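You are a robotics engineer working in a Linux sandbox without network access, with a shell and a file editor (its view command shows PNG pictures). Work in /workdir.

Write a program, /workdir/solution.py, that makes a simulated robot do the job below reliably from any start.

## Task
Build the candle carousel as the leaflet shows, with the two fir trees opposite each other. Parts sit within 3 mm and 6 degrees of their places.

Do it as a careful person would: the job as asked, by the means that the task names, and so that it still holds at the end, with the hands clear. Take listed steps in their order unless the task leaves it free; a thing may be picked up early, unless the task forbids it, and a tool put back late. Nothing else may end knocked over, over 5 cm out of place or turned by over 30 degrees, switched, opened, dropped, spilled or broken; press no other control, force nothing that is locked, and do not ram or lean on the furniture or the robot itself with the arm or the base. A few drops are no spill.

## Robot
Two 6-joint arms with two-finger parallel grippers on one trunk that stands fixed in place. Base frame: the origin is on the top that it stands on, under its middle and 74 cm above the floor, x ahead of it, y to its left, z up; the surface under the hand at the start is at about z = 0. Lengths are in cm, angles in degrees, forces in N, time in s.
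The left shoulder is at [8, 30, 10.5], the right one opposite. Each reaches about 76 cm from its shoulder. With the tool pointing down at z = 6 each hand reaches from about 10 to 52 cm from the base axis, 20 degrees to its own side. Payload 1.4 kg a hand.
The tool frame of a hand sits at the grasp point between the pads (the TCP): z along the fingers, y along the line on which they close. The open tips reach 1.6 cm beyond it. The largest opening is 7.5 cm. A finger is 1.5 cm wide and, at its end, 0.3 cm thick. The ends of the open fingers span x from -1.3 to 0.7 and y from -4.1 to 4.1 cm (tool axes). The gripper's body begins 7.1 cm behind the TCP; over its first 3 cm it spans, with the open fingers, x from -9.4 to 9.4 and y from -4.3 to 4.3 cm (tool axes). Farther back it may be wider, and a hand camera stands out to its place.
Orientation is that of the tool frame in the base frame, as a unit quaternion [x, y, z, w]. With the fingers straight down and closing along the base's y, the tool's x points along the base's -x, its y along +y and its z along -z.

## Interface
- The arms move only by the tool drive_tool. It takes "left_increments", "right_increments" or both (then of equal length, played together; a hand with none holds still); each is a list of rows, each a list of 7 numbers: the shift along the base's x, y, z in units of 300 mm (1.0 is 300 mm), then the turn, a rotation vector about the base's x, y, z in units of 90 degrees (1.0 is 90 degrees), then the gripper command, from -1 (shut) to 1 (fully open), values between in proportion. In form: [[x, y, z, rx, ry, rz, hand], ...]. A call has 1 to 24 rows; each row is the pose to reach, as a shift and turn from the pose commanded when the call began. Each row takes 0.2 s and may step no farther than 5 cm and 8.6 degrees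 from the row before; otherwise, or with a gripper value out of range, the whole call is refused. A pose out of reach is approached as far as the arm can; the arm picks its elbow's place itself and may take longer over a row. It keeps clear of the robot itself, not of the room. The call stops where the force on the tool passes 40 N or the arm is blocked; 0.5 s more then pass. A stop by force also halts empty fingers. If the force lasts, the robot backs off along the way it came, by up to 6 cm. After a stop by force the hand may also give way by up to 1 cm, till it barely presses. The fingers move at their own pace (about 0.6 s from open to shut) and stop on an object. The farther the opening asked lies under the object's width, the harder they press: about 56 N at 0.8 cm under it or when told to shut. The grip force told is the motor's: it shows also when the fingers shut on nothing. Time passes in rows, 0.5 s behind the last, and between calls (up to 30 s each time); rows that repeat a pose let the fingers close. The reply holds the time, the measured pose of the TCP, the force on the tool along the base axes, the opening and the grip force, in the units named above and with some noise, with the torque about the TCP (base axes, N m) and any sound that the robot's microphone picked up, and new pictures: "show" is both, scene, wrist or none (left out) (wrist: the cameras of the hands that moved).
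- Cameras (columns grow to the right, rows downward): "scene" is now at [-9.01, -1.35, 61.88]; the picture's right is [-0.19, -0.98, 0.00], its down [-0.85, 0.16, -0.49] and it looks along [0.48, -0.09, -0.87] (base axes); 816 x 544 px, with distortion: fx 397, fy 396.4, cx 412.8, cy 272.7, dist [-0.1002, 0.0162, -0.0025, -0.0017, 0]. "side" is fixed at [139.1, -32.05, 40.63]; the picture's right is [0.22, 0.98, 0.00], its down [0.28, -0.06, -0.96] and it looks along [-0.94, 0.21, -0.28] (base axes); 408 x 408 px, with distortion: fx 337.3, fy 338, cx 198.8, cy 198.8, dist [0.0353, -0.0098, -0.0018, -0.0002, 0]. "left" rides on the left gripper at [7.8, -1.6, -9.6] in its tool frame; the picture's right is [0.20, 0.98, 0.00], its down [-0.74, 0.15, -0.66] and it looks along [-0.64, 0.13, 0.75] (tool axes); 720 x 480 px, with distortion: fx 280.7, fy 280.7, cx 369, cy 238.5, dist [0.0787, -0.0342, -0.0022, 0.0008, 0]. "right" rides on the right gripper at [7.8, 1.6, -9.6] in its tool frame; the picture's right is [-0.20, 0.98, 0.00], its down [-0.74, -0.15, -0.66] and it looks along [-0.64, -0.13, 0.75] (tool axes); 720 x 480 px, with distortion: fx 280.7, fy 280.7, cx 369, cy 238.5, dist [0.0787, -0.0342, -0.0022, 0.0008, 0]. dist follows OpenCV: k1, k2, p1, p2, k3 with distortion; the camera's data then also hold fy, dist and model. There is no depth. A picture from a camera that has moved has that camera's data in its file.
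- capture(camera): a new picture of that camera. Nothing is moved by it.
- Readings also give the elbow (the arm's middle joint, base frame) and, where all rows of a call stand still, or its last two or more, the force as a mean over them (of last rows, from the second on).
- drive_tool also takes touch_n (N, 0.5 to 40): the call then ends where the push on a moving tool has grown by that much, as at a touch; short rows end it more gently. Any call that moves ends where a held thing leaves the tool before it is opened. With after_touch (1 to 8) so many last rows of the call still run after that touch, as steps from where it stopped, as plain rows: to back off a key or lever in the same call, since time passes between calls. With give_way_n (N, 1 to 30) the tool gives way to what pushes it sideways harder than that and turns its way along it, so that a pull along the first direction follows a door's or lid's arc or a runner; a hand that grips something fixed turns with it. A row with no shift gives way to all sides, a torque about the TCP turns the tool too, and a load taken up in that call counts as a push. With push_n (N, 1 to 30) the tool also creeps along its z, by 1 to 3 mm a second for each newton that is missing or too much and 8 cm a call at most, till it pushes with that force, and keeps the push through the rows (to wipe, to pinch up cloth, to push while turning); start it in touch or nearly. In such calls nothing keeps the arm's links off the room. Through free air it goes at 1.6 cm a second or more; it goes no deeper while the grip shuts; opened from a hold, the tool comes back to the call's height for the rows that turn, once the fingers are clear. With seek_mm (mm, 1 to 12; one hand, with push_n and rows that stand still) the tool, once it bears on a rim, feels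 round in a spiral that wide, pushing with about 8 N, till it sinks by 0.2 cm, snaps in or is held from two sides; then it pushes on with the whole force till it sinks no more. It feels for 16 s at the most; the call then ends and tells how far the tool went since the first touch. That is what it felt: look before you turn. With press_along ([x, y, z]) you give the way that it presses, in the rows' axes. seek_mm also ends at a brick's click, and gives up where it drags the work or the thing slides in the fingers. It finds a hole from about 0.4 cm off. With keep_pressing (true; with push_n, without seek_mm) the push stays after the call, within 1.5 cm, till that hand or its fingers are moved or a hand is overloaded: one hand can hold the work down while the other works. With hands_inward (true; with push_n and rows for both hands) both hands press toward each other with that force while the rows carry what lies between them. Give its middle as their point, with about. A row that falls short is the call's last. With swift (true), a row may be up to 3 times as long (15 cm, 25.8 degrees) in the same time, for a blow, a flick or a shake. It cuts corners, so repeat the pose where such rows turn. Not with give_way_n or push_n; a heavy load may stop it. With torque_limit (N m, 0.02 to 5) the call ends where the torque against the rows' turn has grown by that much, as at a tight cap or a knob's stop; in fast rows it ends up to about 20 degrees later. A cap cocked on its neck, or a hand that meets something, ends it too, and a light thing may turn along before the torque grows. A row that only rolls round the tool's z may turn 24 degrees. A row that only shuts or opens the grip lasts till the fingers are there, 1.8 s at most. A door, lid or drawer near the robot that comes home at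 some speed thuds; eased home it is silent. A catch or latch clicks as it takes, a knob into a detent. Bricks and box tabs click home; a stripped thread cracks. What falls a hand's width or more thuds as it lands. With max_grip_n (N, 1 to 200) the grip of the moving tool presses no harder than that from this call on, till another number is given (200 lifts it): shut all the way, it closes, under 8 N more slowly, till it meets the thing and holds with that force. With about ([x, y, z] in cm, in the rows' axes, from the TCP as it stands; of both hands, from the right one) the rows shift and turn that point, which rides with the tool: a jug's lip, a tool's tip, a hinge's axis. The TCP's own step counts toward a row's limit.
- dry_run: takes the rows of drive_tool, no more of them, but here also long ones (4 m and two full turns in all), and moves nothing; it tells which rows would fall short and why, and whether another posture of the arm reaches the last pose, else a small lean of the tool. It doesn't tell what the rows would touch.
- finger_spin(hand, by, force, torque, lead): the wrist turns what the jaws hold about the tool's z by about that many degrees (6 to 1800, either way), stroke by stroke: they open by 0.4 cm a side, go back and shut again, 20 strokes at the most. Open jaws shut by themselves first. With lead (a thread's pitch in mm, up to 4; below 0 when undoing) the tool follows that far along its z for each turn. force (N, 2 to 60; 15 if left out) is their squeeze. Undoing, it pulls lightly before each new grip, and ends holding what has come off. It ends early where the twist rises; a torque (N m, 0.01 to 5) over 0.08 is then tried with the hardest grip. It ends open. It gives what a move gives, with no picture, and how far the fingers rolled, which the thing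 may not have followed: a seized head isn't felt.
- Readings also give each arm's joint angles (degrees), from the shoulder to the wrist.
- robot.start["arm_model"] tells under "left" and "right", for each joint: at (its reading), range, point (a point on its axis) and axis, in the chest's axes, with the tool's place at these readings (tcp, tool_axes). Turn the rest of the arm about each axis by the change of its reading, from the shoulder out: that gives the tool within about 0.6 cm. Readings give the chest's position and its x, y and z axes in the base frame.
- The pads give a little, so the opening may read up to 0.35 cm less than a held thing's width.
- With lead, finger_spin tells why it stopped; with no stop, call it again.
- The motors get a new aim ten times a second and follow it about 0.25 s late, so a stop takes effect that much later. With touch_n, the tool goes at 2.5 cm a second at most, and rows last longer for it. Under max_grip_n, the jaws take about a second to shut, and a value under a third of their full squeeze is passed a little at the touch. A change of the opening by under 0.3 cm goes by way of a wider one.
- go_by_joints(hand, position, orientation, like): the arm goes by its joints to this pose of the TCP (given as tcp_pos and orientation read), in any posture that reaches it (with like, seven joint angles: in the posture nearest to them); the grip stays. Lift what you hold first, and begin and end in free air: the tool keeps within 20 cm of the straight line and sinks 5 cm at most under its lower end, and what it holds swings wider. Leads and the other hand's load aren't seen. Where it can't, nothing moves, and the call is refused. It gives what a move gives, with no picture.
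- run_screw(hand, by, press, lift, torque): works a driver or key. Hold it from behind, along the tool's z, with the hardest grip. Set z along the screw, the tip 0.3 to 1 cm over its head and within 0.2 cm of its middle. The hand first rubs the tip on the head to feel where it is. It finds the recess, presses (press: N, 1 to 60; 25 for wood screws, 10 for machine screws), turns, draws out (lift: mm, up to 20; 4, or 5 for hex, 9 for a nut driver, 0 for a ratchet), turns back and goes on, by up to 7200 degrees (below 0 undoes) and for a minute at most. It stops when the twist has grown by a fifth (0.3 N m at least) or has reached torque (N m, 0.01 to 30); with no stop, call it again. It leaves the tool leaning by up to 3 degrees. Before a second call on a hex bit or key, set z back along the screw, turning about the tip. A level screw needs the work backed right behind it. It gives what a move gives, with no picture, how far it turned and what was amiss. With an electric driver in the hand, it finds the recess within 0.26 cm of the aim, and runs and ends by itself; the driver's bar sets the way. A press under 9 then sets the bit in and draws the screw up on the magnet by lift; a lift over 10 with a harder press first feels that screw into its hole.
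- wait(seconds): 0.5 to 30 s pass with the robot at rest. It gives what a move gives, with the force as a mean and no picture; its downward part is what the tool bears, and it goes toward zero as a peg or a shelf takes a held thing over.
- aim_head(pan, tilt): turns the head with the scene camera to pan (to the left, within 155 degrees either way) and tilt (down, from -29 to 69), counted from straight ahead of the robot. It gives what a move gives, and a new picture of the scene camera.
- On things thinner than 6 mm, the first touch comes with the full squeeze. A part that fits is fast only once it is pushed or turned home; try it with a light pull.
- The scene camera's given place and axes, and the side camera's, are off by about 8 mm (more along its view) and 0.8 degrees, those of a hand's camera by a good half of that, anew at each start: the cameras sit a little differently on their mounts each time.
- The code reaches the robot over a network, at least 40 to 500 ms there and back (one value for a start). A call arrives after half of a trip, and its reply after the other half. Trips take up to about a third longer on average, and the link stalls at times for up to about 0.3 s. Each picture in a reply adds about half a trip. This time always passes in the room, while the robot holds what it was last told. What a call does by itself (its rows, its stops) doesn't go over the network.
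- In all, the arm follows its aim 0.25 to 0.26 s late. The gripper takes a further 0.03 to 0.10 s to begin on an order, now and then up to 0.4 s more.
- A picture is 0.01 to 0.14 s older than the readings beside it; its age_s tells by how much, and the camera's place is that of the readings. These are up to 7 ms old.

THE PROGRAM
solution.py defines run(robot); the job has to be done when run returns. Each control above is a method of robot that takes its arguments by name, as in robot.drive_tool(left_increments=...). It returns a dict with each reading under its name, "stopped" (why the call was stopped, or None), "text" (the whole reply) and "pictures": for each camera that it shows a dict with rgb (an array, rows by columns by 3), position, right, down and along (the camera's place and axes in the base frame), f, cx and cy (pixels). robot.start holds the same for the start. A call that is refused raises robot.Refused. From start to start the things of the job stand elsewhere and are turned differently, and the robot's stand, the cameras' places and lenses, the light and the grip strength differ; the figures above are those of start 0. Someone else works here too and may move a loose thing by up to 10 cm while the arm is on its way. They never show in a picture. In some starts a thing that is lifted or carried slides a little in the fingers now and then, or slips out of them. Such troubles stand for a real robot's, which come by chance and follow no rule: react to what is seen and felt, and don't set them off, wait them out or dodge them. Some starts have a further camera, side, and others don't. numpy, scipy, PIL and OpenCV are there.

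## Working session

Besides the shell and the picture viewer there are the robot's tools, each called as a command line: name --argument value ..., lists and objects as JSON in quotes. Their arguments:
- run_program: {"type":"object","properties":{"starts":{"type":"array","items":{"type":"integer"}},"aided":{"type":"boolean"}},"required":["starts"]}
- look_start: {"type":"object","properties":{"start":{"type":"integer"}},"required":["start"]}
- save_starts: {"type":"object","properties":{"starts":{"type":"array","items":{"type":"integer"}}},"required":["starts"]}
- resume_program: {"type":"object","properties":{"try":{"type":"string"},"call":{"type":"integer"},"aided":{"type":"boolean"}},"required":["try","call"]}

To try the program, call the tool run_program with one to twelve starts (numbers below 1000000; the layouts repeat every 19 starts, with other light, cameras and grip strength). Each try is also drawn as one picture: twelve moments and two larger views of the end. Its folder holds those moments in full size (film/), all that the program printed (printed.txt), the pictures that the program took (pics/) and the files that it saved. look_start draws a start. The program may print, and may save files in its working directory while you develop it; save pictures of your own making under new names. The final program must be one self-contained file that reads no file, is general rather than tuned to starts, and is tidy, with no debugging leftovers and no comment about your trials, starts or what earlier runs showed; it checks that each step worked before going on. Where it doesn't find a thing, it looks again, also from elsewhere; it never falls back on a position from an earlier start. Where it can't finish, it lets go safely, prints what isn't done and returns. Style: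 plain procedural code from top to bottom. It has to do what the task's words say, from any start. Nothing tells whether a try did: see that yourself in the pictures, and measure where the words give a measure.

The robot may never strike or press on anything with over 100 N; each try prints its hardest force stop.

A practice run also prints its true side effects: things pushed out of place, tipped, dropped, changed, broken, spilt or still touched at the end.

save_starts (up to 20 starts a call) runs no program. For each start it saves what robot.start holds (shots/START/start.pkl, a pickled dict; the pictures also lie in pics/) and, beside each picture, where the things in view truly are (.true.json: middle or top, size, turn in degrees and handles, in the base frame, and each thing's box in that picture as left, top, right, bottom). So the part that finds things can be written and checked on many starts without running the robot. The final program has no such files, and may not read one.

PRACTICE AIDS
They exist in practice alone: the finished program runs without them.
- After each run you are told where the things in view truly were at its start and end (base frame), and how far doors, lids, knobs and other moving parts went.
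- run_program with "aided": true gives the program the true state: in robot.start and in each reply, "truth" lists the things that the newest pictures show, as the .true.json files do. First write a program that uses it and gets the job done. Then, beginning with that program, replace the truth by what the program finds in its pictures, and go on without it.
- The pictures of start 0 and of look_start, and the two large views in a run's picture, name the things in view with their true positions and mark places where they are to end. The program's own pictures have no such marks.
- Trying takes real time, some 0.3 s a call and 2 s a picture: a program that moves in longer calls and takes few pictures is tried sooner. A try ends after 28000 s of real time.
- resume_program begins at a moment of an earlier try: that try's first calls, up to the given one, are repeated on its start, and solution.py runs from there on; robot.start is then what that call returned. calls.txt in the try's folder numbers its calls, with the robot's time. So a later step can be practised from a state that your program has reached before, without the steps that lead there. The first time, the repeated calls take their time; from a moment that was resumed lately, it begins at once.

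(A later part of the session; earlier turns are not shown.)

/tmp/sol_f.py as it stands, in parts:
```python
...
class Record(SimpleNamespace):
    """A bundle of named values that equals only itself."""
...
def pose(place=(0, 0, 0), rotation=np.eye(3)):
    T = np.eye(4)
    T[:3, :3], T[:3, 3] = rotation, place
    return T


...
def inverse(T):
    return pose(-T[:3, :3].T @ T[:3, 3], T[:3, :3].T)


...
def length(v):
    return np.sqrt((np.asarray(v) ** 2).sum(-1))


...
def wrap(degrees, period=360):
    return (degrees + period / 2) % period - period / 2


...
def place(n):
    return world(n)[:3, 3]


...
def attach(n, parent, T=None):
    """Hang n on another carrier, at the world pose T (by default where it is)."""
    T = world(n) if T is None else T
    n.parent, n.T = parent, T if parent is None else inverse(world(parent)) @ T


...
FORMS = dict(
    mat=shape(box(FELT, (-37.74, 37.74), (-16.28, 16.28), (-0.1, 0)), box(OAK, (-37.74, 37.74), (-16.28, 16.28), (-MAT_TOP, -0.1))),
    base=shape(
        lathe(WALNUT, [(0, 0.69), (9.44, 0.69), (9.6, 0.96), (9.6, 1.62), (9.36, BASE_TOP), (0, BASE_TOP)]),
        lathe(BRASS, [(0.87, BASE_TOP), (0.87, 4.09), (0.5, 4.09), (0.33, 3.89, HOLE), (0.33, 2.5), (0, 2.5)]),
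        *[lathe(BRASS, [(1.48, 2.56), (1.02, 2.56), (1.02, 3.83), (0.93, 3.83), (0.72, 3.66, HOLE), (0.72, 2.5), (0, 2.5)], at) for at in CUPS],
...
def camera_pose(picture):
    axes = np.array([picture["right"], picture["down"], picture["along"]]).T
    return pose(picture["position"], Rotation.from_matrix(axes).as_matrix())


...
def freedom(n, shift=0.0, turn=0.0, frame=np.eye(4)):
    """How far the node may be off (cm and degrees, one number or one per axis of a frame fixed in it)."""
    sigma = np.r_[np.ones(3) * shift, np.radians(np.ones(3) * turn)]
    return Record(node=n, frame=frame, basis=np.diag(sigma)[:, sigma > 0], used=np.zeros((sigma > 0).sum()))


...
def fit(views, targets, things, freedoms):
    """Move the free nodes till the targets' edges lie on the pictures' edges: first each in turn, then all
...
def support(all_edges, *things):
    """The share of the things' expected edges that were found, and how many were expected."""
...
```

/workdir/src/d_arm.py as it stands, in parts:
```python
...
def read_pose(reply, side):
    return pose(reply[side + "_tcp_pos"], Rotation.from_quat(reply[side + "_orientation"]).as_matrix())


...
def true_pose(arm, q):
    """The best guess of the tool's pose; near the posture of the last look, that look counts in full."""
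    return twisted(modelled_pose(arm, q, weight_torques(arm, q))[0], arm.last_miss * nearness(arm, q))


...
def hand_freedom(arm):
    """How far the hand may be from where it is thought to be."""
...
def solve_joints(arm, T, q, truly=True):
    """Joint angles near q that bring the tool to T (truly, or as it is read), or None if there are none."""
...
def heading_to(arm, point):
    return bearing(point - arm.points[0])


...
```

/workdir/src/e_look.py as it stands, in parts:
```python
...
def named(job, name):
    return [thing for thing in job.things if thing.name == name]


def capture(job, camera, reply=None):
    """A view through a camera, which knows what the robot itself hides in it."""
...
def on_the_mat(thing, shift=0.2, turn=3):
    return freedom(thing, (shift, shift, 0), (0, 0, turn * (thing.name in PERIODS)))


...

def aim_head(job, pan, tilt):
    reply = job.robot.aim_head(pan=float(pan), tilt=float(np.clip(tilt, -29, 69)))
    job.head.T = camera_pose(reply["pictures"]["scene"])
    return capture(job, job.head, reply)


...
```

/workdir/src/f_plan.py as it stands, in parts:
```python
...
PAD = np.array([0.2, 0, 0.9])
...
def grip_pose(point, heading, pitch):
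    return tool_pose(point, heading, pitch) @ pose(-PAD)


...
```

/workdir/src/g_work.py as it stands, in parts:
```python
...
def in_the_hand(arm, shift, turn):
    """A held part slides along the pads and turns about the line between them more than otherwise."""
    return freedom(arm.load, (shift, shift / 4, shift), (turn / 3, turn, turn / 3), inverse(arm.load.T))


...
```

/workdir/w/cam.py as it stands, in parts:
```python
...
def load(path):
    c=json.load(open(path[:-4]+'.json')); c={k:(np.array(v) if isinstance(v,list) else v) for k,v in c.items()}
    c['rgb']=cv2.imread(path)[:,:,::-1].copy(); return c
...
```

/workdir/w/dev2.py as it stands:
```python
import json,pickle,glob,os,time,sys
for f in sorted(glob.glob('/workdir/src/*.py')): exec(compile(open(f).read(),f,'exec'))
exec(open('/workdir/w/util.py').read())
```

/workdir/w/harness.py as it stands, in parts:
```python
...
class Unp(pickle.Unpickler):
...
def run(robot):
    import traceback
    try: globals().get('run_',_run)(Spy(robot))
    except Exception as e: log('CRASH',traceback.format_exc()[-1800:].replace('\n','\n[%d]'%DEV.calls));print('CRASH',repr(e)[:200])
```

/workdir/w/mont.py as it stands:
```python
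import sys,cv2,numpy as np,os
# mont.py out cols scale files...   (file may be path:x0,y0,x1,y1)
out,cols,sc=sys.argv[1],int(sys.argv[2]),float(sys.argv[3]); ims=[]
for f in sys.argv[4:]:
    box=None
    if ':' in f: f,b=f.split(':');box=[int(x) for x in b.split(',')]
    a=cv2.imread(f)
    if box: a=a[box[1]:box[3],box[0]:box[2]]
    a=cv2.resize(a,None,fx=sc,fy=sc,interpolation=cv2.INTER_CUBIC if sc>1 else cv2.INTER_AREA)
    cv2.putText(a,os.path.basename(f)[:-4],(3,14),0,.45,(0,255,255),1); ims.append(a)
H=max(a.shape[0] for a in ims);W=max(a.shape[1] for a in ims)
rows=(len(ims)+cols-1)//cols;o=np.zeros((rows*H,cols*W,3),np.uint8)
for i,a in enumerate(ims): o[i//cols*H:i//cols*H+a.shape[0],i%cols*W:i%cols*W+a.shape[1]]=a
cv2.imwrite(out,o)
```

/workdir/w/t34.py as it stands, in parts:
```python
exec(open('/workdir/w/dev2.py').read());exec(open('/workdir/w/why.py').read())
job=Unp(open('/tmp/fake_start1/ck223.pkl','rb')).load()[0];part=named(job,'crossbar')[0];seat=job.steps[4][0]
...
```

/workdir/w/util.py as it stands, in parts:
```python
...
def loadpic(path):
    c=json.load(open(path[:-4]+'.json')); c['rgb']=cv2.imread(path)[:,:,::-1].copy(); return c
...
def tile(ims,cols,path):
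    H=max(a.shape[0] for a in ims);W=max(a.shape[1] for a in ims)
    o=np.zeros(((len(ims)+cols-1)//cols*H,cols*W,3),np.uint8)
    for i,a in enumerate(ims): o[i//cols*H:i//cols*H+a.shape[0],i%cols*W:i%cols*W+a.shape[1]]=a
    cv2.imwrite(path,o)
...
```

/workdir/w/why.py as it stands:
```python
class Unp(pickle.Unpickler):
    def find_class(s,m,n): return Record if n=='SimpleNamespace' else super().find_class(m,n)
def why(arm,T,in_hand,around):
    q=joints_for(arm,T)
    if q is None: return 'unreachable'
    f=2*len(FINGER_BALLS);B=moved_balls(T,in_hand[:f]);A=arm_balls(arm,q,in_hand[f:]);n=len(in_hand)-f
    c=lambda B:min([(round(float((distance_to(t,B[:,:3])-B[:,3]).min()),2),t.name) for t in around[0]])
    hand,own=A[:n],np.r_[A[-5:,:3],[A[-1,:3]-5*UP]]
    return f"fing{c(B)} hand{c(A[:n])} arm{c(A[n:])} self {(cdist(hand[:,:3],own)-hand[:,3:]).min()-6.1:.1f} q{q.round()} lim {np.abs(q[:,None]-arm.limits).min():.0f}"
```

View /workdir/w/a.png

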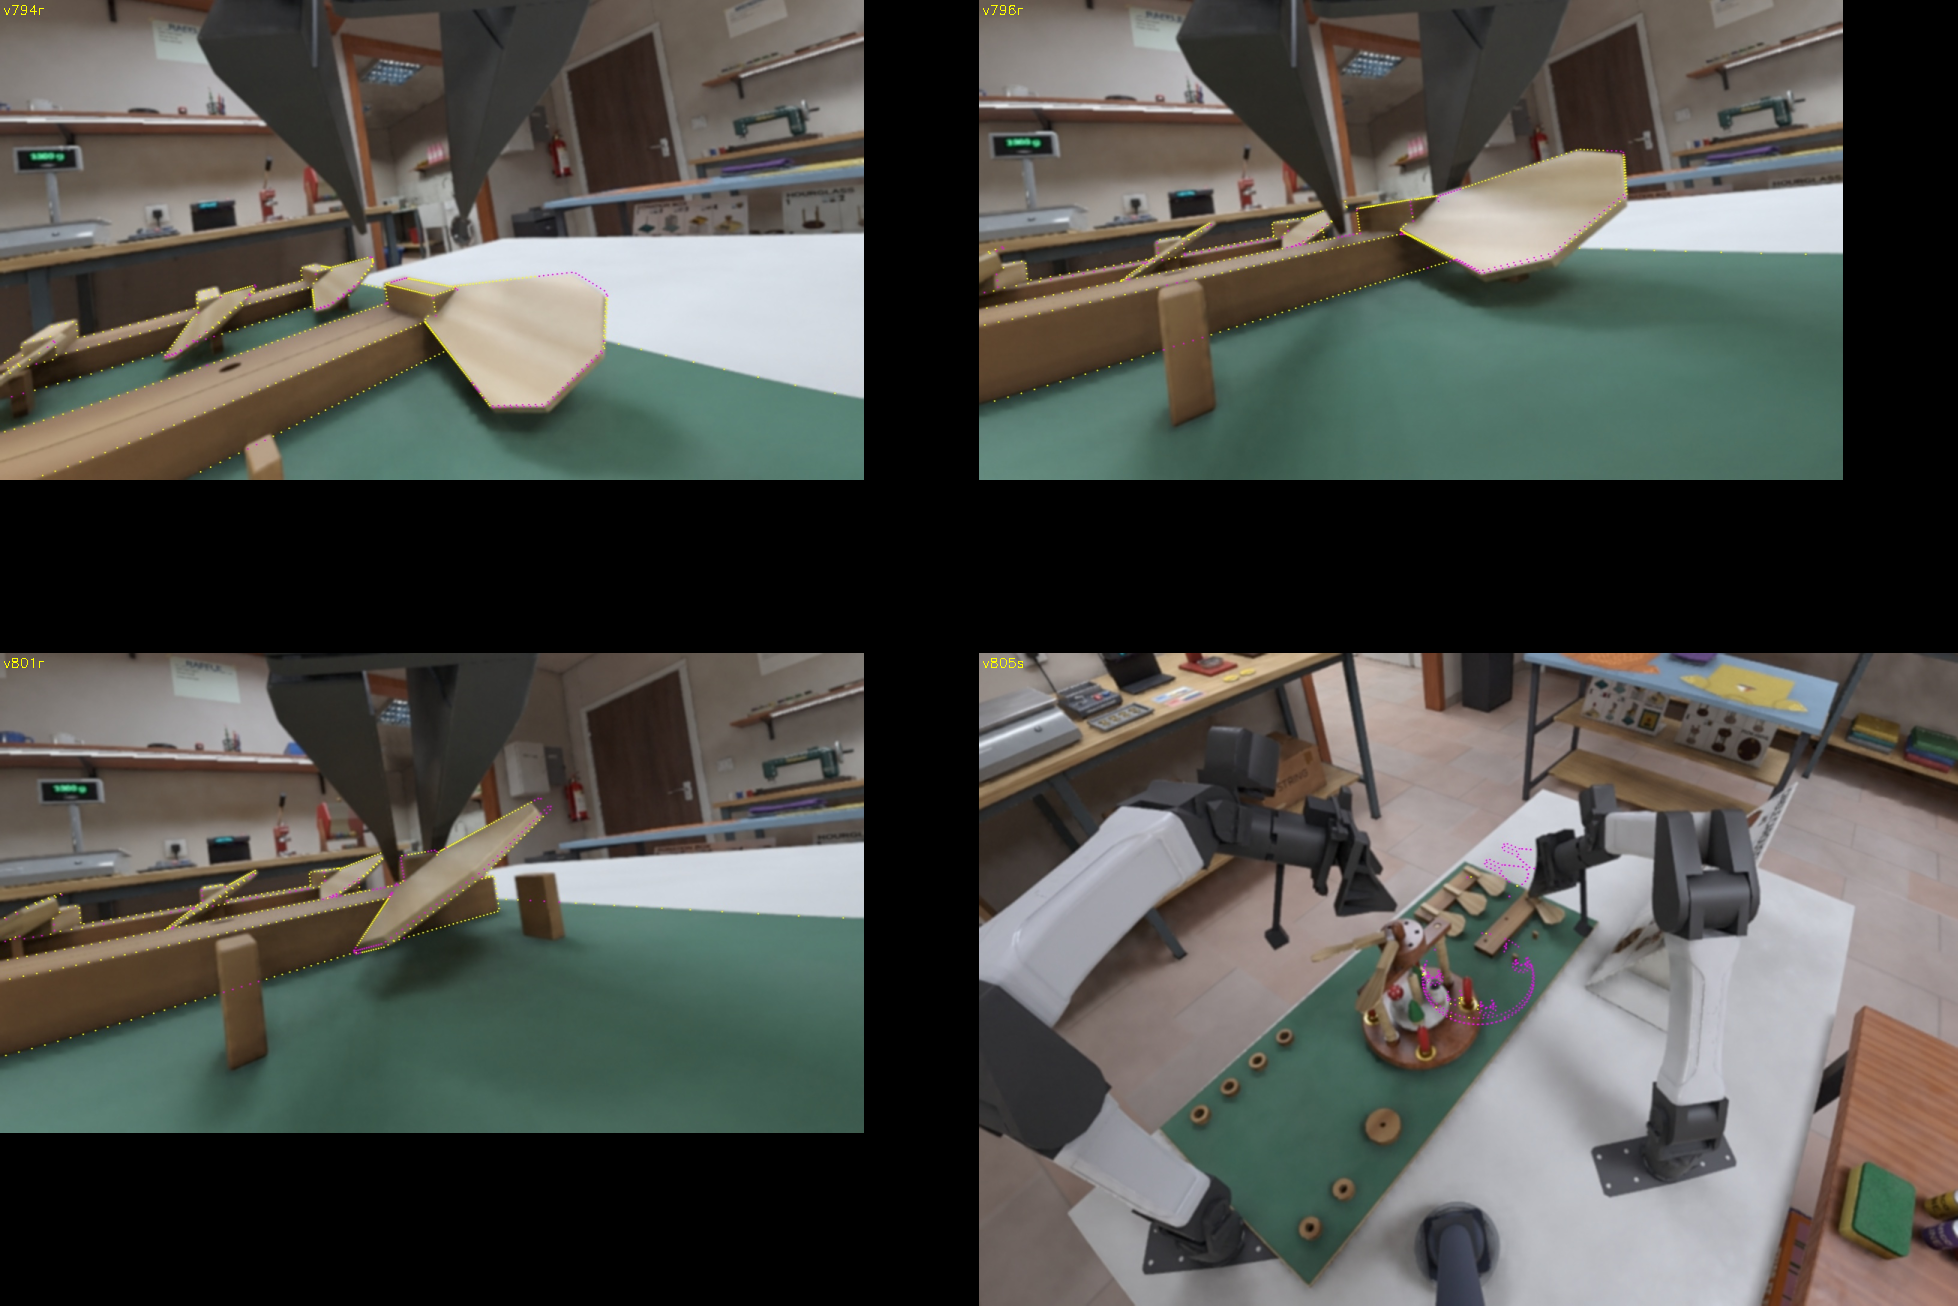

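```bash
cd /workdir
cat > w/rep.py <<'E'
# offline access to a run's pictures
exec(open('/workdir/w/dev2.py').read());exec(open('/workdir/w/why.py').read())
def pics_of(run):
    calls=[l.split() for l in open(f'/workdir/runs/{run}/calls.txt')];ids=[int(c[0]) for c in calls if c[-1] in('capture','aim_head')]
    F=sorted((f for f in glob.glob(f'/workdir/runs/{run}/pics/*.png') if not os.path.basename(f).startswith('000')),key=lambda f:int(os.path.basename(f).split('_')[0]))
    return dict(zip(ids[len(ids)-len(F):],F))
def crop(run,call,cx,cy,w,h,sc):
    a=cv2.imread(pics_of(run)[call])[::-1,::-1];a=a[cy-h//2:cy+h//2,cx-w//2:cx+w//2]
    a=cv2.resize((255*(a/255)**.7).astype(np.uint8),None,fx=sc,fy=sc,interpolation=cv2.INTER_CUBIC);cv2.putText(a,str(call),(3,14),0,.5,(0,255,255));return a
E
ls runs/021_start3 | grep -E "v(57|59|60|64|65|73|74)" | tr '\n' ' '; python3 w/mont.py w/a.png 2 1.3 runs/021_start3/v647l.jpg:400,150,1000,550 runs/021_start3/v647r.jpg:400,150,1000,550 runs/021_start3/v651l.jpg:400,150,1000,550 runs/021_start3/v651r.jpg:400,150,1000,550 runs/021_start3/v745l.jpg:400,150,1000,550 runs/021_start3/v745r.jpg:400,150,1000,550
```

```text
v571l.jpg v571r.jpg v574l.jpg v574r.jpg v578l.jpg v578r.jpg v594l.jpg v594r.jpg v600l.jpg v600r.jpg v605l.jpg v605r.jpg v643l.jpg v643r.jpg v647l.jpg v647r.jpg v651l.jpg v651r.jpg v656l.jpg v656r.jpg v734l.jpg v734r.jpg v740l.jpg v740r.jpg v745l.jpg v745r.jpg v748r.jpg 
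```

View /workdir/w/a.png

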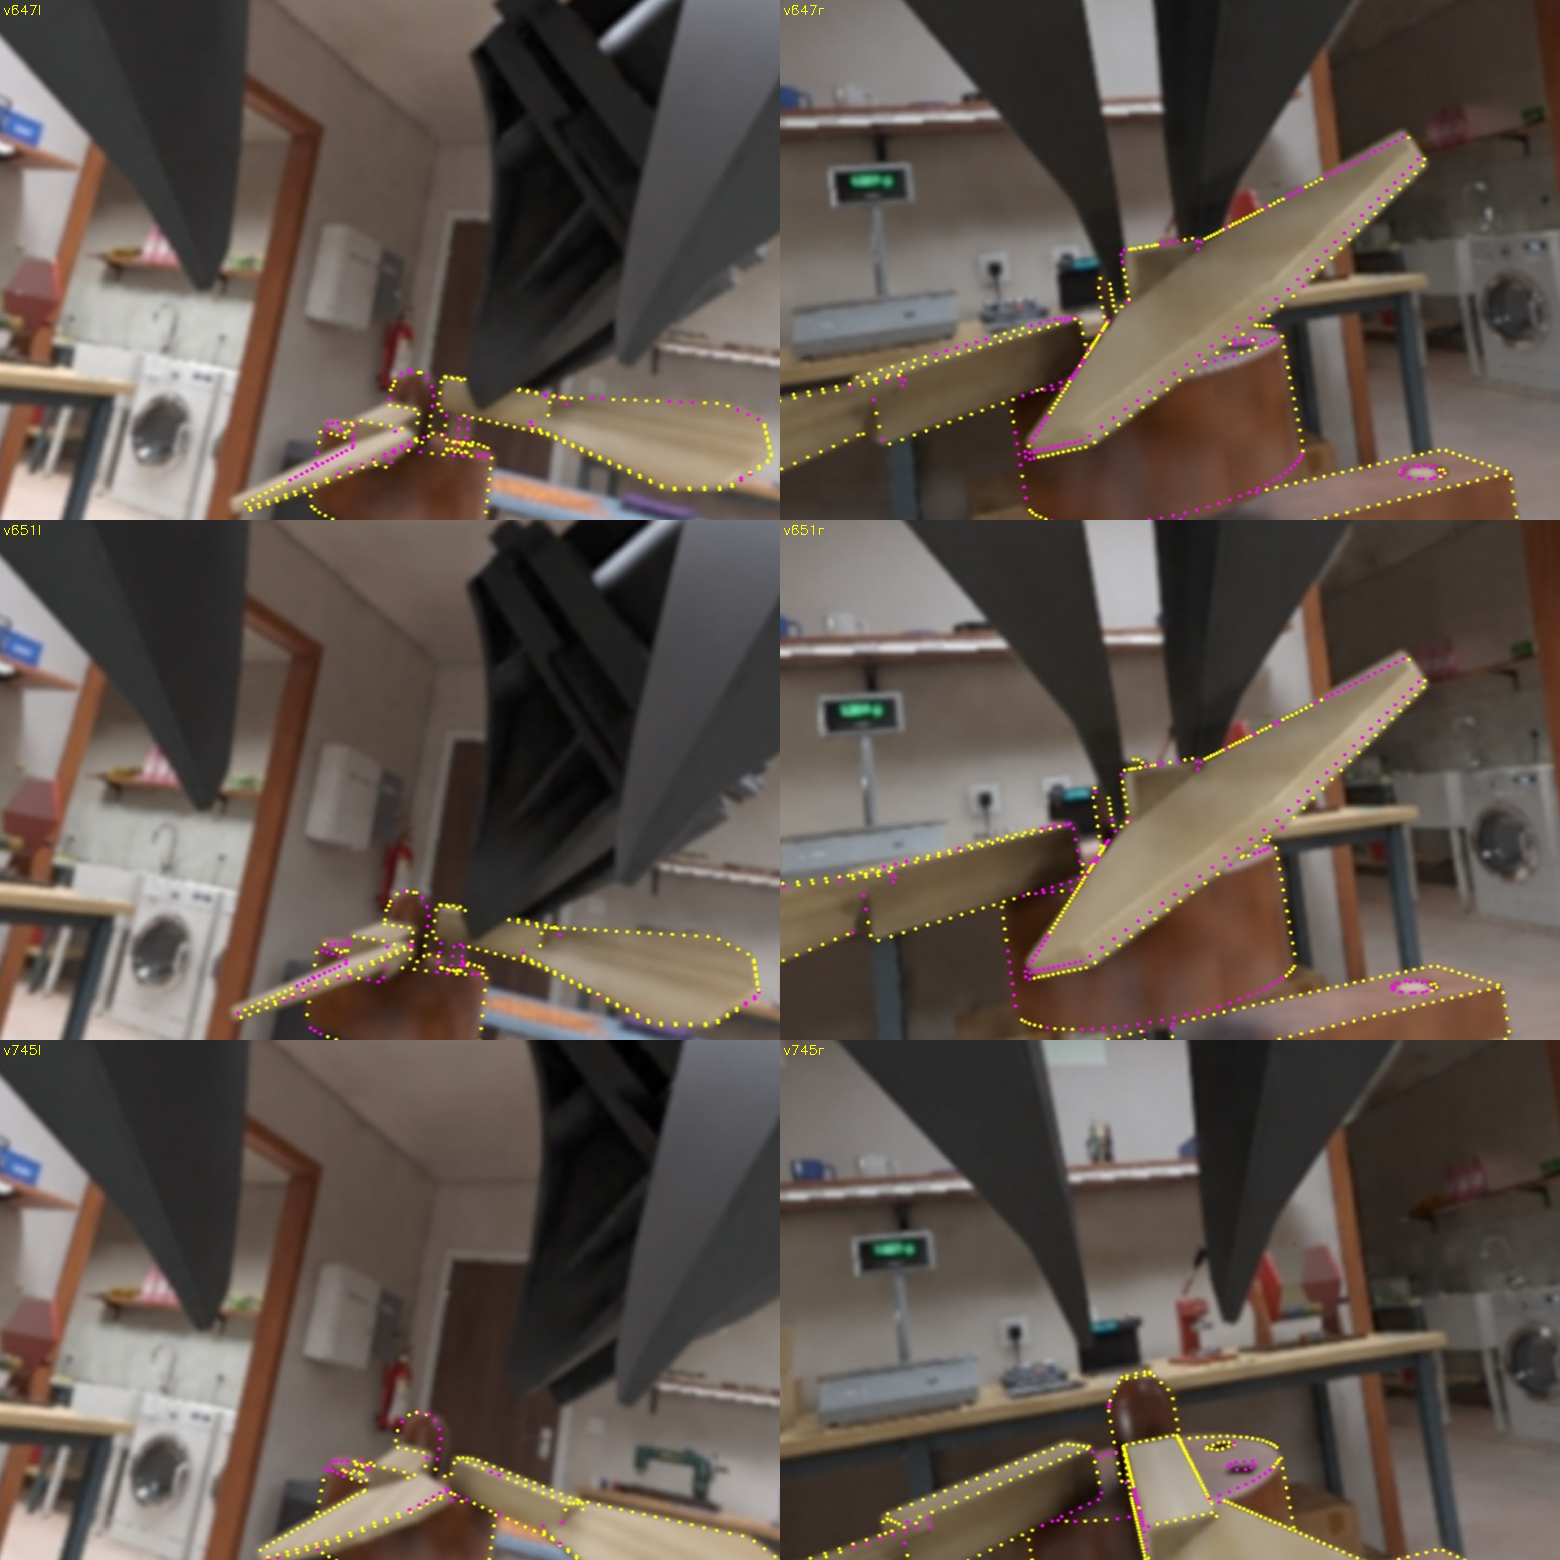

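```bash
cd /workdir; ls w/*.py | tr '\n' ' '; grep -l -i "vane" w/*.py | tr '\n' ' '; cat > w/t35.py <<'E'
exec(open('/workdir/w/rep.py').read())
P=pics_of('021_start3');print([(k,os.path.basename(v)[-9:-4]) for k,v in P.items() if 490<k<545])
tile([crop('021_start3',c,*b) for c,b in((496,(360,330,150,100,6)),(526,(360,290,150,100,6)),(527,(360,270,150,100,6)),(573,(360,290,150,100,6)))] if 0 else [crop('021_start3',c,360,300,240,160,3) for c in P if c in(494,496,498,521,522,526,527,533,534,573,574,577)],3,'w/a.png')
E
python3 w/t35.py
```

```text
w/bundle.py w/cam.py w/dev.py w/dev2.py w/e1.py w/e2.py w/e3.py w/e4.py w/e5.py w/explib.py w/fake.py w/fing.py w/harness.py w/kin.py w/models.py w/mont.py w/mont2.py w/rep.py w/t1.py w/t10.py w/t11.py w/t12.py w/t13.py w/t14.py w/t15.py w/t16.py w/t17.py w/t18.py w/t19.py w/t2.py w/t20.py w/t21.py w/t22.py w/t23.py w/t24.py w/t25.py w/t26.py w/t27.py w/t28.py w/t29.py w/t3.py w/t30.py w/t31.py w/t32.py w/t33.py w/t34.py w/t4.py w/t5.py w/t6.py w/t7.py w/t8.py w/t9.py w/util.py w/why.py w/x0.py w/x1.py w/x2.py w/x3.py w/x4.py w/x5.py w/x6.py w/x7.py w/xf.py w/bundle.py w/models.py w/t14.py w/t15.py w/t16.py w/t23.py w/t30.py w/util.py w/x2.py w/x4.py w/x5.py [(491, 'right'), (493, 'scene'), (494, '_left'), (496, '_left'), (499, '_left'), (502, '_left'), (505, 'scene'), (506, '_left'), (507, 'right'), (511, '_left'), (512, 'right'), (516, '_left'), (517, 'right'), (521, '_left'), (522, 'right'), (526, '_left'), (527, 'right'), (533, '_left'), (534, 'right'), (536, 'scene'), (537, 'right'), (539, 'right'), (541, 'right'), (543, 'right')]
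```

View /workdir/w/a.png

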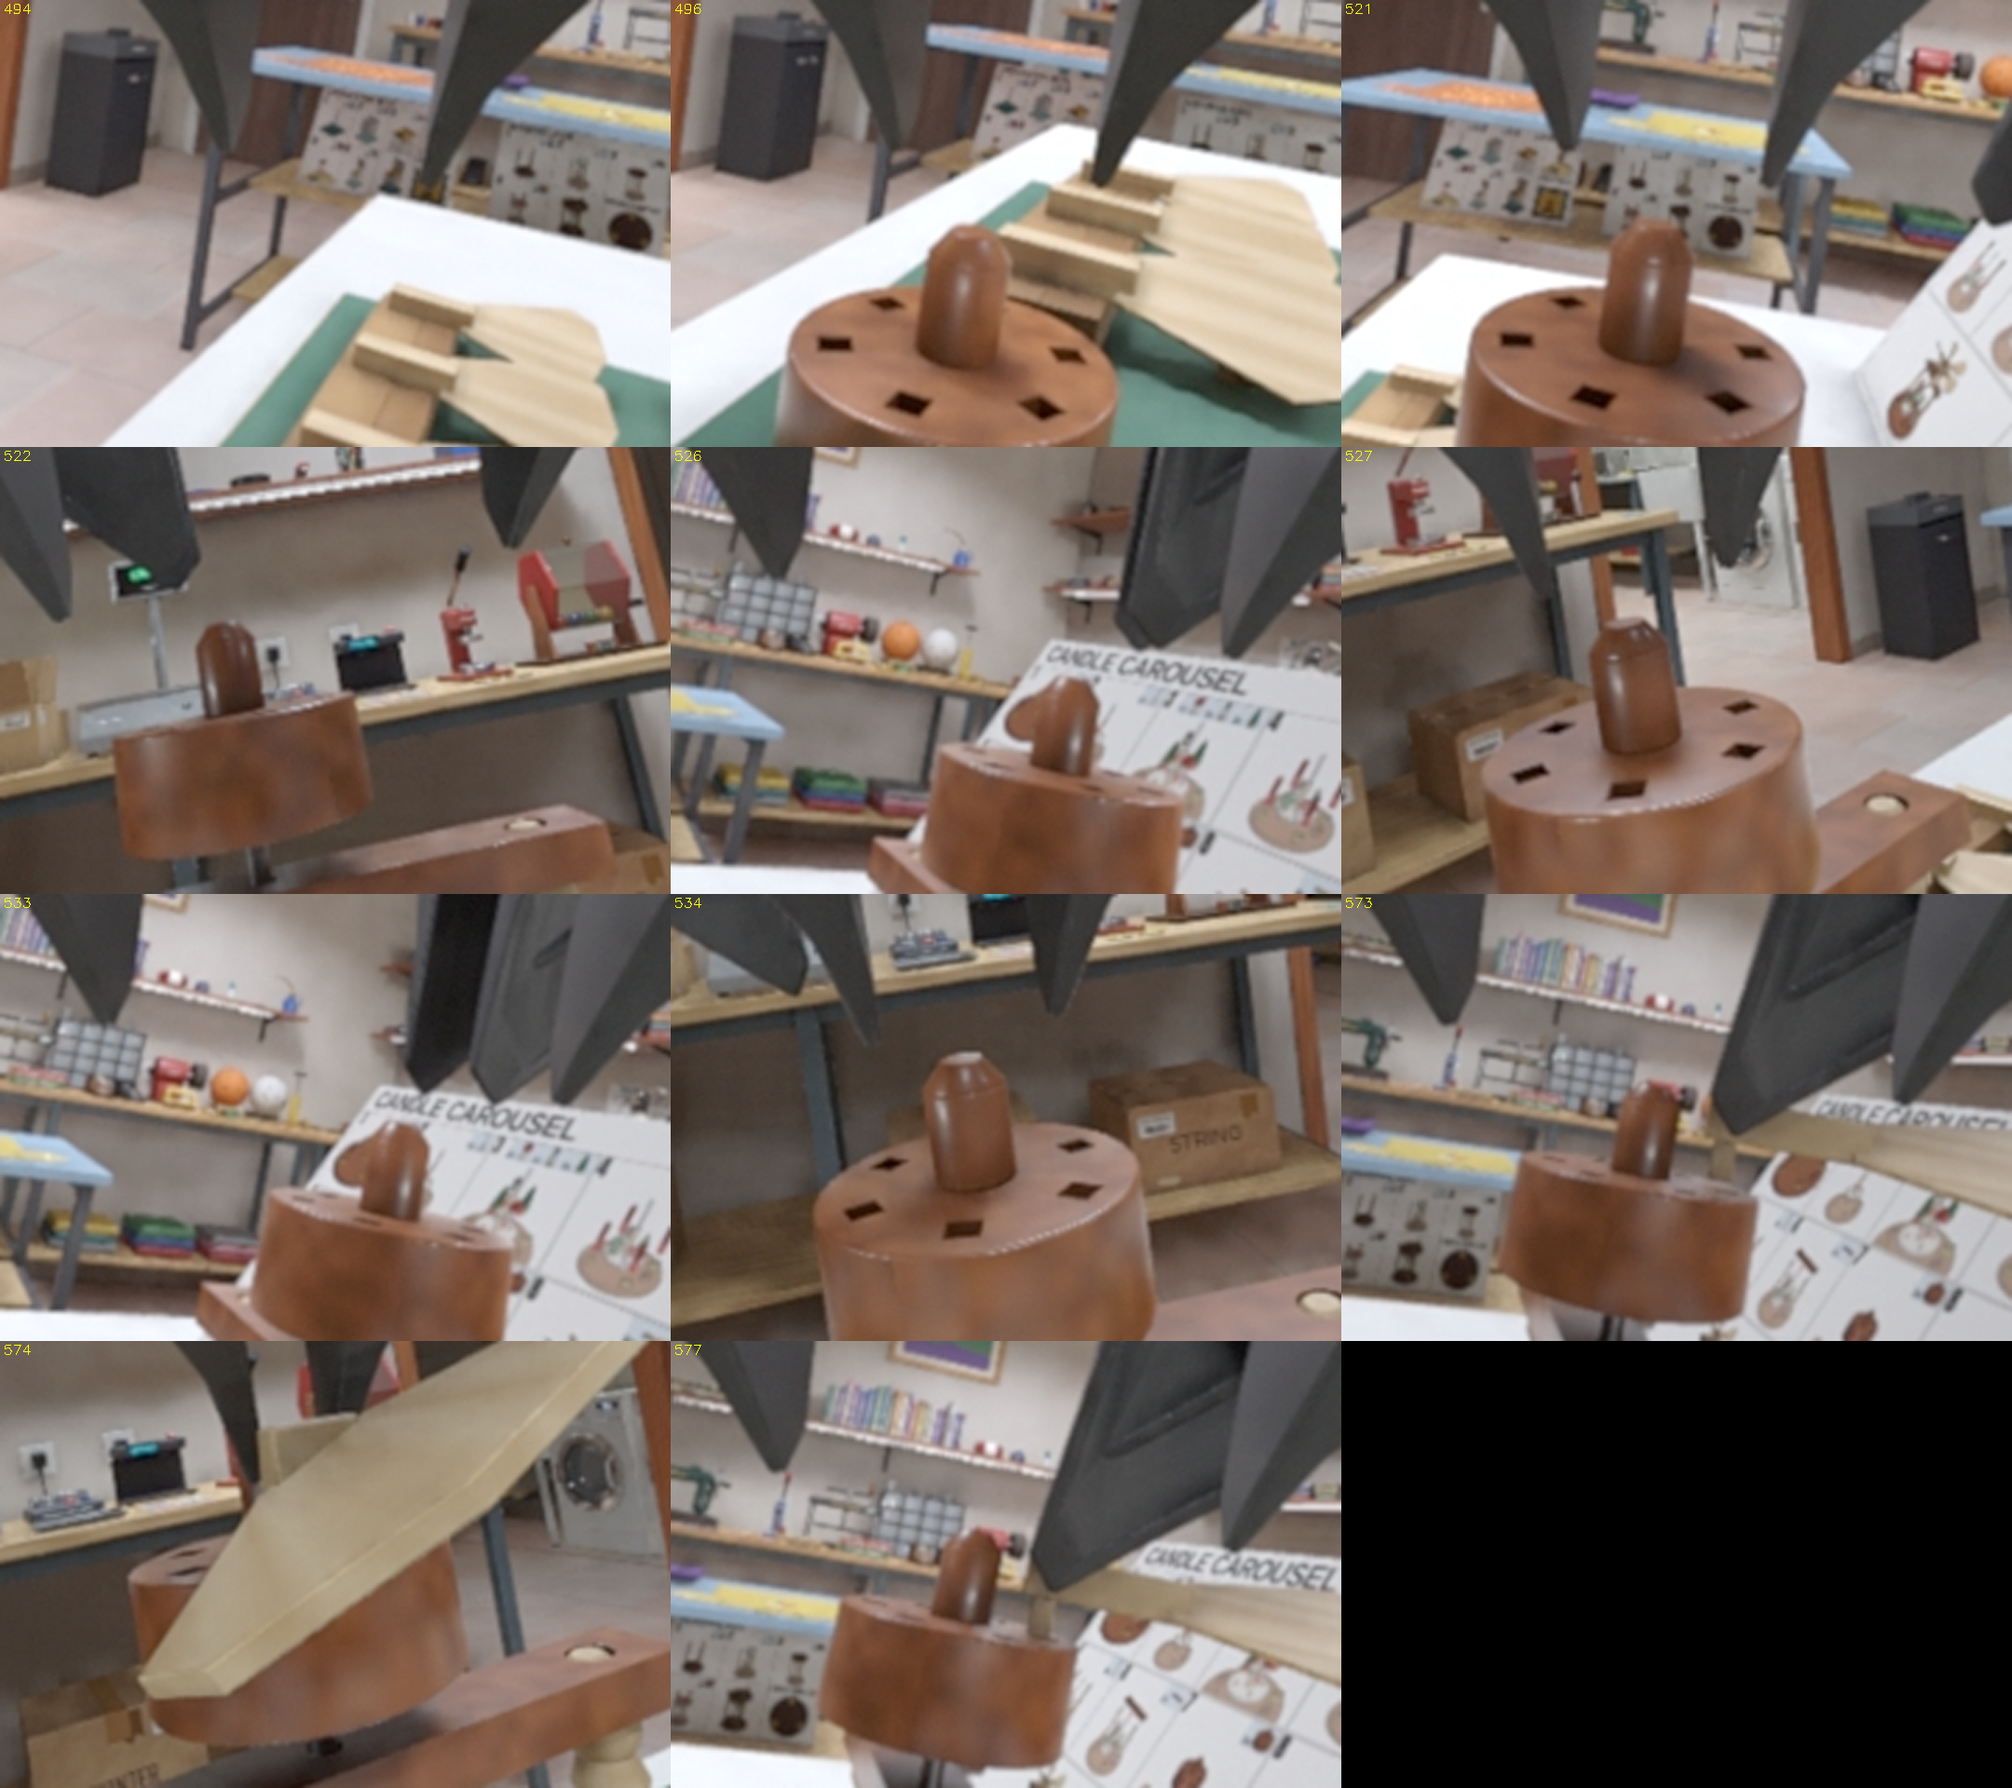

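```bash
cd /workdir; for s in 3 17; do w/lg 021_start$s 0 522 | awk '/PLAN/{printf "\n%s:",$3} /line_up/{printf "l"} /press/{printf ($0~/ w /)?"W":"P"} / insert /{printf "|"} / take /{printf "t"}' | tr '\n' ' '; echo; done; w/lg 021_start3 552 600 1 | cut -c1-150 | head -40; cat runs/021_start3/pics/$(ls runs/021_start3/pics | grep json | tail -1) | tr -d ' \n' | cut -c1-500
```

```text
 turntable:ttllPPP| tree:tlPWP| snowman:ttlPP| toadstool:ttlPP|PW| tree:tlPP| candle:tlPWPP| candle:tlPPP| candle:tlPPP| candle:ttlPPP| pillar:tlPWPP| pillar:tllPPP| crossbar:tlllPP|lPPP| hub:tlPPP|
 turntable:ttlllPPP| toadstool:tlPP| tree:ttlPP| tree:ttlPP| snowman:tlPP| candle:tlPWPWP| candle:tlPPPP| candle:tllPPP| candle:tlPPPW| pillar:tllPWPP| pillar:tlPPP| crossbar:tlPP|lPPP| hub:tlPPP| vane:t
[553] look set_in left found 476 of 859 moved [-.02 -.01 -.01 .01 -.01 .01] rest [-.01 -0. -0. .1 -.14 -.17]
[553] look set_in right found 579 of 947 moved [-.01 .01 -0. 0. -.01 -.01] rest [-.02 -.05 .06 .27 -.05 .05]
[553] set_in turnt[0. 0. 0.].2 s0.60/72 hub[-0. -0. -0.]1.6 s0.61/220
[557] look line_up left found 472 of 859 moved [0. -.05 -.01 .05 -.03 -0.] rest [-.01 -.05 -.01 .15 -.17 -.17]
[557] look line_up right found 603 of 1009 moved [.02 .02 -.06 -.13 -0. .08] rest [-.01 -.02 0. .13 -.04 .13]
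[557] line_up hub[-.01 .01 .01]2.7 s0.60/219 vane[.03 .01 -.03].1 s0.51/314
[562] look line_up left found 473 of 852 moved [-.03 .01 .02 .01 -.01 0.] rest [-.04 -.05 0. .16 -.17 -.17]
[562] look line_up right found 629 of 1041 moved [.03 -.07 .03 .02 -.06 -.18] rest [.02 -.1 .03 .15 -.11 -.06]
[562] line_up hub[-0. -.01 0.].3 s0.63/230 vane[-.17 -.01 .13].6 s0.52/316
[567] look line_up left found 471 of 852 moved [.03 .06 .01 -.13 .07 .17] rest [-.01 .02 .01 .04 -.11 0.]
[567] look line_up right found 622 of 1046 moved [-.1 .15 -.01 0. .03 .31] rest [-.07 .06 .02 .15 -.07 .25]
[567] line_up hub[-.01 .01 .01].6 s0.60/222 vane[-.06 .05 .08].9 s0.50/320
[571] look line_up left found 482 of 860 moved [-.01 -.03 -.01 .04 -.03 0.] rest [-.02 -.02 -0. .08 -.13 0.]
[571] look line_up right found 636 of 1074 moved [.06 -.08 0. .06 -.05 -.17] rest [-.02 -.02 .02 .21 -.12 .09]
[571] line_up hub[-0. 0. -0.].8 s0.60/232 vane[-.02 .02 .03].3 s0.50/330
[574] look line_up left found 487 of 859 moved [-.01 -.01 -.01 -.01 0. 0.] rest [-.04 -.03 -.01 .07 -.12 .01]
[574] look line_up right found 641 of 1082 moved [-.01 -.02 -.01 -.01 -.01 -.01] rest [-.03 -.04 .01 .2 -.13 .08]
[574] line_up hub[-.01 -0. 0.].6 s0.60/230 vane[-.03 0. .03].1 s0.51/330
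[575] press b0.06 z1.22 a0.2 > .39 > b0.32 z0.93 a1.2 [.9 1.0 2.2]
[576] press b0.32 z0.93 a1.2 > .39 w > b0.31 z0.90 a1.1 [.6 .5 .4]
[578] look insert left found 477 of 853 moved [-.08 -.12 .01 .15 -.1 .05] rest [-.12 -.14 -0. .22 -.22 .06]
[578] look insert right found 636 of 1083 moved [-.04 -.17 .02 .3 -.17 .09] rest [-.07 -.21 .02 .5 -.29 .16]
[578] insert hub[-.02 -.02 -.01]2.5 s0.60/223 vane[-.01 .04 .02].3 s0.51/331
[584] look line_up left found 476 of 850 moved [.08 .11 -.01 -.18 .14 -.09] rest [-.04 -.03 -.01 .04 -.08 -.03]
[584] look line_up right found 651 of 1088 moved [.08 .08 .01 -.24 .14 -.16] rest [.01 -.12 .03 .24 -.14 0.]
[584] line_up hub[.01 .02 .01].7 s0.64/227 vane[-.02 .01 .03].2 s0.51/325
[589] look line_up left found 479 of 852 moved [-.01 -.03 -.01 .01 -.03 -.02] rest [-.05 -.06 -.02 .05 -.1 -.04]
[589] look line_up right found 652 of 1096 moved [.01 -.05 -.03 -.04 .07 -.07] rest [.02 -.17 0. .2 -.07 -.06]
[589] line_up hub[0. 0. -0.]1.0 s0.62/232 vane[.01 -.02 -.01].1 s0.53/324
[594] look line_up left found 476 of 850 moved [-.02 .01 0. -.02 -0. -.02] rest [-.07 -.04 -.02 .03 -.1 -.07]
[594] look line_up right found 671 of 1108 moved [-.04 .13 -.02 .09 0. .21] rest [-.02 -.04 -.02 .29 -.06 .15]
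[594] line_up hub[-0. .01 -0.].1 s0.63/228 vane[.01 -.01 -.01].1 s0.54/322
[595] press b0.07 z1.21 a0.6 > .39 > b0.18 z0.74 a0.5 [1.5 1.2 1.3]
[596] press b0.18 z0.74 a0.5 > .39 w > b0.12 z0.56 a0.2 [3.3 1.3 3.1]
[597] press b0.12 z0.56 a0.2 > -.09 > b0.05 z0.02 a0.2 [1.1 .4 2.0]
[598] press b0.05 z0.02 a0.2 > -.5 > b0.33 z-.03 a0.7 [1.3 1.0 3.0]
[600] look insert left found 465 of 829 moved [-.13 -.16 .01 .25 -.17 .07] rest [-.2 -.2 -0. .28 -.27 0.]
[600] look insert right found 696 of 1193 moved [-.07 -.12 .03 .1 -.19 .2] rest [-.09 -.16 .01 .38 -.24 .34]
[600] insert hub[-.02 -.03 .01]1.4 s0.57/218 vane[.18 -.03 -.19].9 s0.56/308
{"position":[52.5,-35.27,8.33],"right":[-0.1694,0.9575,0.2334],"down":[0.0049,-0.236,0.9718],"along":[0.9855,0.1658,0.0353],"f":280.7,"cx":369.0,"cy":238.5,"fy":280.7,"dist":[0.0787,-0.0342,-0.0022,0.0008,0],"model":"radial","age_s":0.097}
```

```bash
cd /workdir; export OMP_NUM_THREADS=1; cat >> w/rep.py <<'E'
def load_job(run,ck):
    job=Unp(open(f'/workdir/runs/{run}/ck{ck}.pkl','rb')).load()[0];job.P=pics_of(run);job.run=run
    for t in job.things: t.form=FORMS[t.name]
    return job
MOUNT={}
def views_at(job,calls,gaps={}):
    pics=[loadpic(job.P[c]) for c in calls];sides=[job.P[c].split('_')[-1][:-4] for c in calls];V=[]
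    if not MOUNT:
        st=pickle.load(open('/workdir/shots/3/start.pkl','rb'))
        for s in('left','right'): MOUNT[s]=inverse(read_pose(st,s))@camera_pose(st['pictures'][s])
    for p,s in zip(pics,sides):
        arm=job.arms[s=='right'];T=camera_pose(p)@inverse(MOUNT[s]);q=arm.home.copy();q[0]+=wrap(heading_to(arm,T[:3,3])-heading_to(arm,arm.tool[:3,3]))*arm.axes[0,2];q[3]-=30
        arm.q=solve_joints(arm,T,q,False);arm.hand.T=true_pose(arm,arm.q);arm.gap=gaps.get(s,7.5)
        for f,k in zip(arm.fingers,(1,-1)): f.T=pose((0,k*arm.gap/2,0))
    return [capture(job,job.arms[s=='right'].camera,dict(pictures={s:p})) for p,s in zip(pics,sides)],[job.arms[s=='right'] for s in sides]
E
cat > w/t36.py <<'E'
exec(open('/workdir/w/rep.py').read())
import copy
# collect scenes: each has its own job copy; free = hand(s), hub, vane
S=[]
def add(run,ck,calls,kind,idx=None):
    job=load_job(run,ck);hub=named(job,'hub')[0];R=job.arms[1]
    V,arms=views_at(job,calls,dict(right=1.1 if kind=='held' else 2.36,left=7.5 if kind!='hub' or len(calls)>1 else 3.2))
    vanes=[v for v in named(job,'vane') if v.parent is hub];vane=None
    if kind=='held':
        vane=vanes[0];vanes=[];attach(vane,R.hand,R.hand.T@inverse(grip_pose((1,0,1.95),180,52)));R.load=vane
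    if kind=='seated': vane=vanes[0]
    if kind=='rack': vane=min(named(job,'vane'),key=lambda v:length(place(v)-place(R.hand)))
    def F(k=1):
        f=[hand_freedom(a) for a in arms]
        if kind!='rack': f+=[freedom(hub,.15*k,(2*k,2*k,3*k))] if hub.parent else [on_the_mat(hub,.2)]
        if vane: f+=[in_the_hand(R,.3*k,3*k) if kind=='held' else freedom(vane,.15*k,2*k)]
        return f
    T=[t for t in job.things if t.name not in('crossbar','pillar')]
    for k in(1,.5): E=fit(V,T,job.things,F(k))
    print(run[-2:],calls,kind,round(support(E,hub)[0],2),vane and round(support(E,vane)[0],2),vane and kind=='held' and (inverse(vane.T)@pose(PAD))[:3,3])
    for v in V: v.rgb=v.rgb.astype(np.float16)
    S.append(Record(job=job,V=V,arms=arms,kind=kind,hub=hub,vane=vane,T=T,calls=calls))
r='021_start3'
add(r,491,[496],'hub');add(r,522,[521,522],'hub');add(r,522,[526,527],'hub');add(r,605,[533,534],'hub') if 0 else 0
for c in(551,557,574,594): add(r,605,[c-1,c],'held')
add(r,605,[604,605],'seated')
for c in(537,539,541): add(r,522,[c],'rack')
for c in(621,623,625): add(r,605,[c],'rack')
r='021_start17'
add(r,510,[509,510],'hub')
for c in(527,532,537): add(r,547,[c-1,c],'held')
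add(r,547,[546,547],'seated')
for c in(513,515,517): add(r,510,[c],'rack')
for c in(562,564,566): add(r,547,[c],'rack')
Record.__reduce__=lambda s:(SimpleNamespace,(),s.__dict__)
pickle.dump(S,open('w/vane_scenes.pkl','wb'))
E
python3 w/t36.py
```

```text
t3 [496] hub 0.66 None None
t3 [521, 522] hub 0.63 None None
t3 [526, 527] hub 0.64 None None
t3 [550, 551] held 0.59 0.55 [0.37 0.16 1.83]
t3 [556, 557] held 0.6 0.51 [0.36 0.19 1.85]
t3 [573, 574] held 0.6 0.52 [0.37 0.16 1.83]
t3 [593, 594] held 0.63 0.55 [0.41 0.17 1.84]
t3 [604, 605] seated 0.63 0.62 False
t3 [537] rack 0.48 0.61 False
t3 [539] rack 0.0 0.5 False
t3 [541] rack 0.0 0.48 False
t3 [621] rack 0.0 0.62 False
t3 [623] rack 0.0 0.51 False
t3 [625] rack 0.0 0.48 False
17 [509, 510] hub 0.65 None None
17 [526, 527] held 0.62 0.57 [1.04 0.08 1.91]
17 [531, 532] held 0.65 0.54 [1.02 0.07 1.91]
17 [536, 537] held 0.64 0.54 [1.04 0.06 1.91]
17 [546, 547] seated 0.64 0.63 False
17 [513] rack 0.69 0.63 False
17 [515] rack 0.0 0.6 False
17 [517] rack 0.0 0.44 False
17 [562] rack 0.0 0.62 False
17 [564] rack 0.0 0.61 False
17 [566] rack 0.0 0.47 False
```

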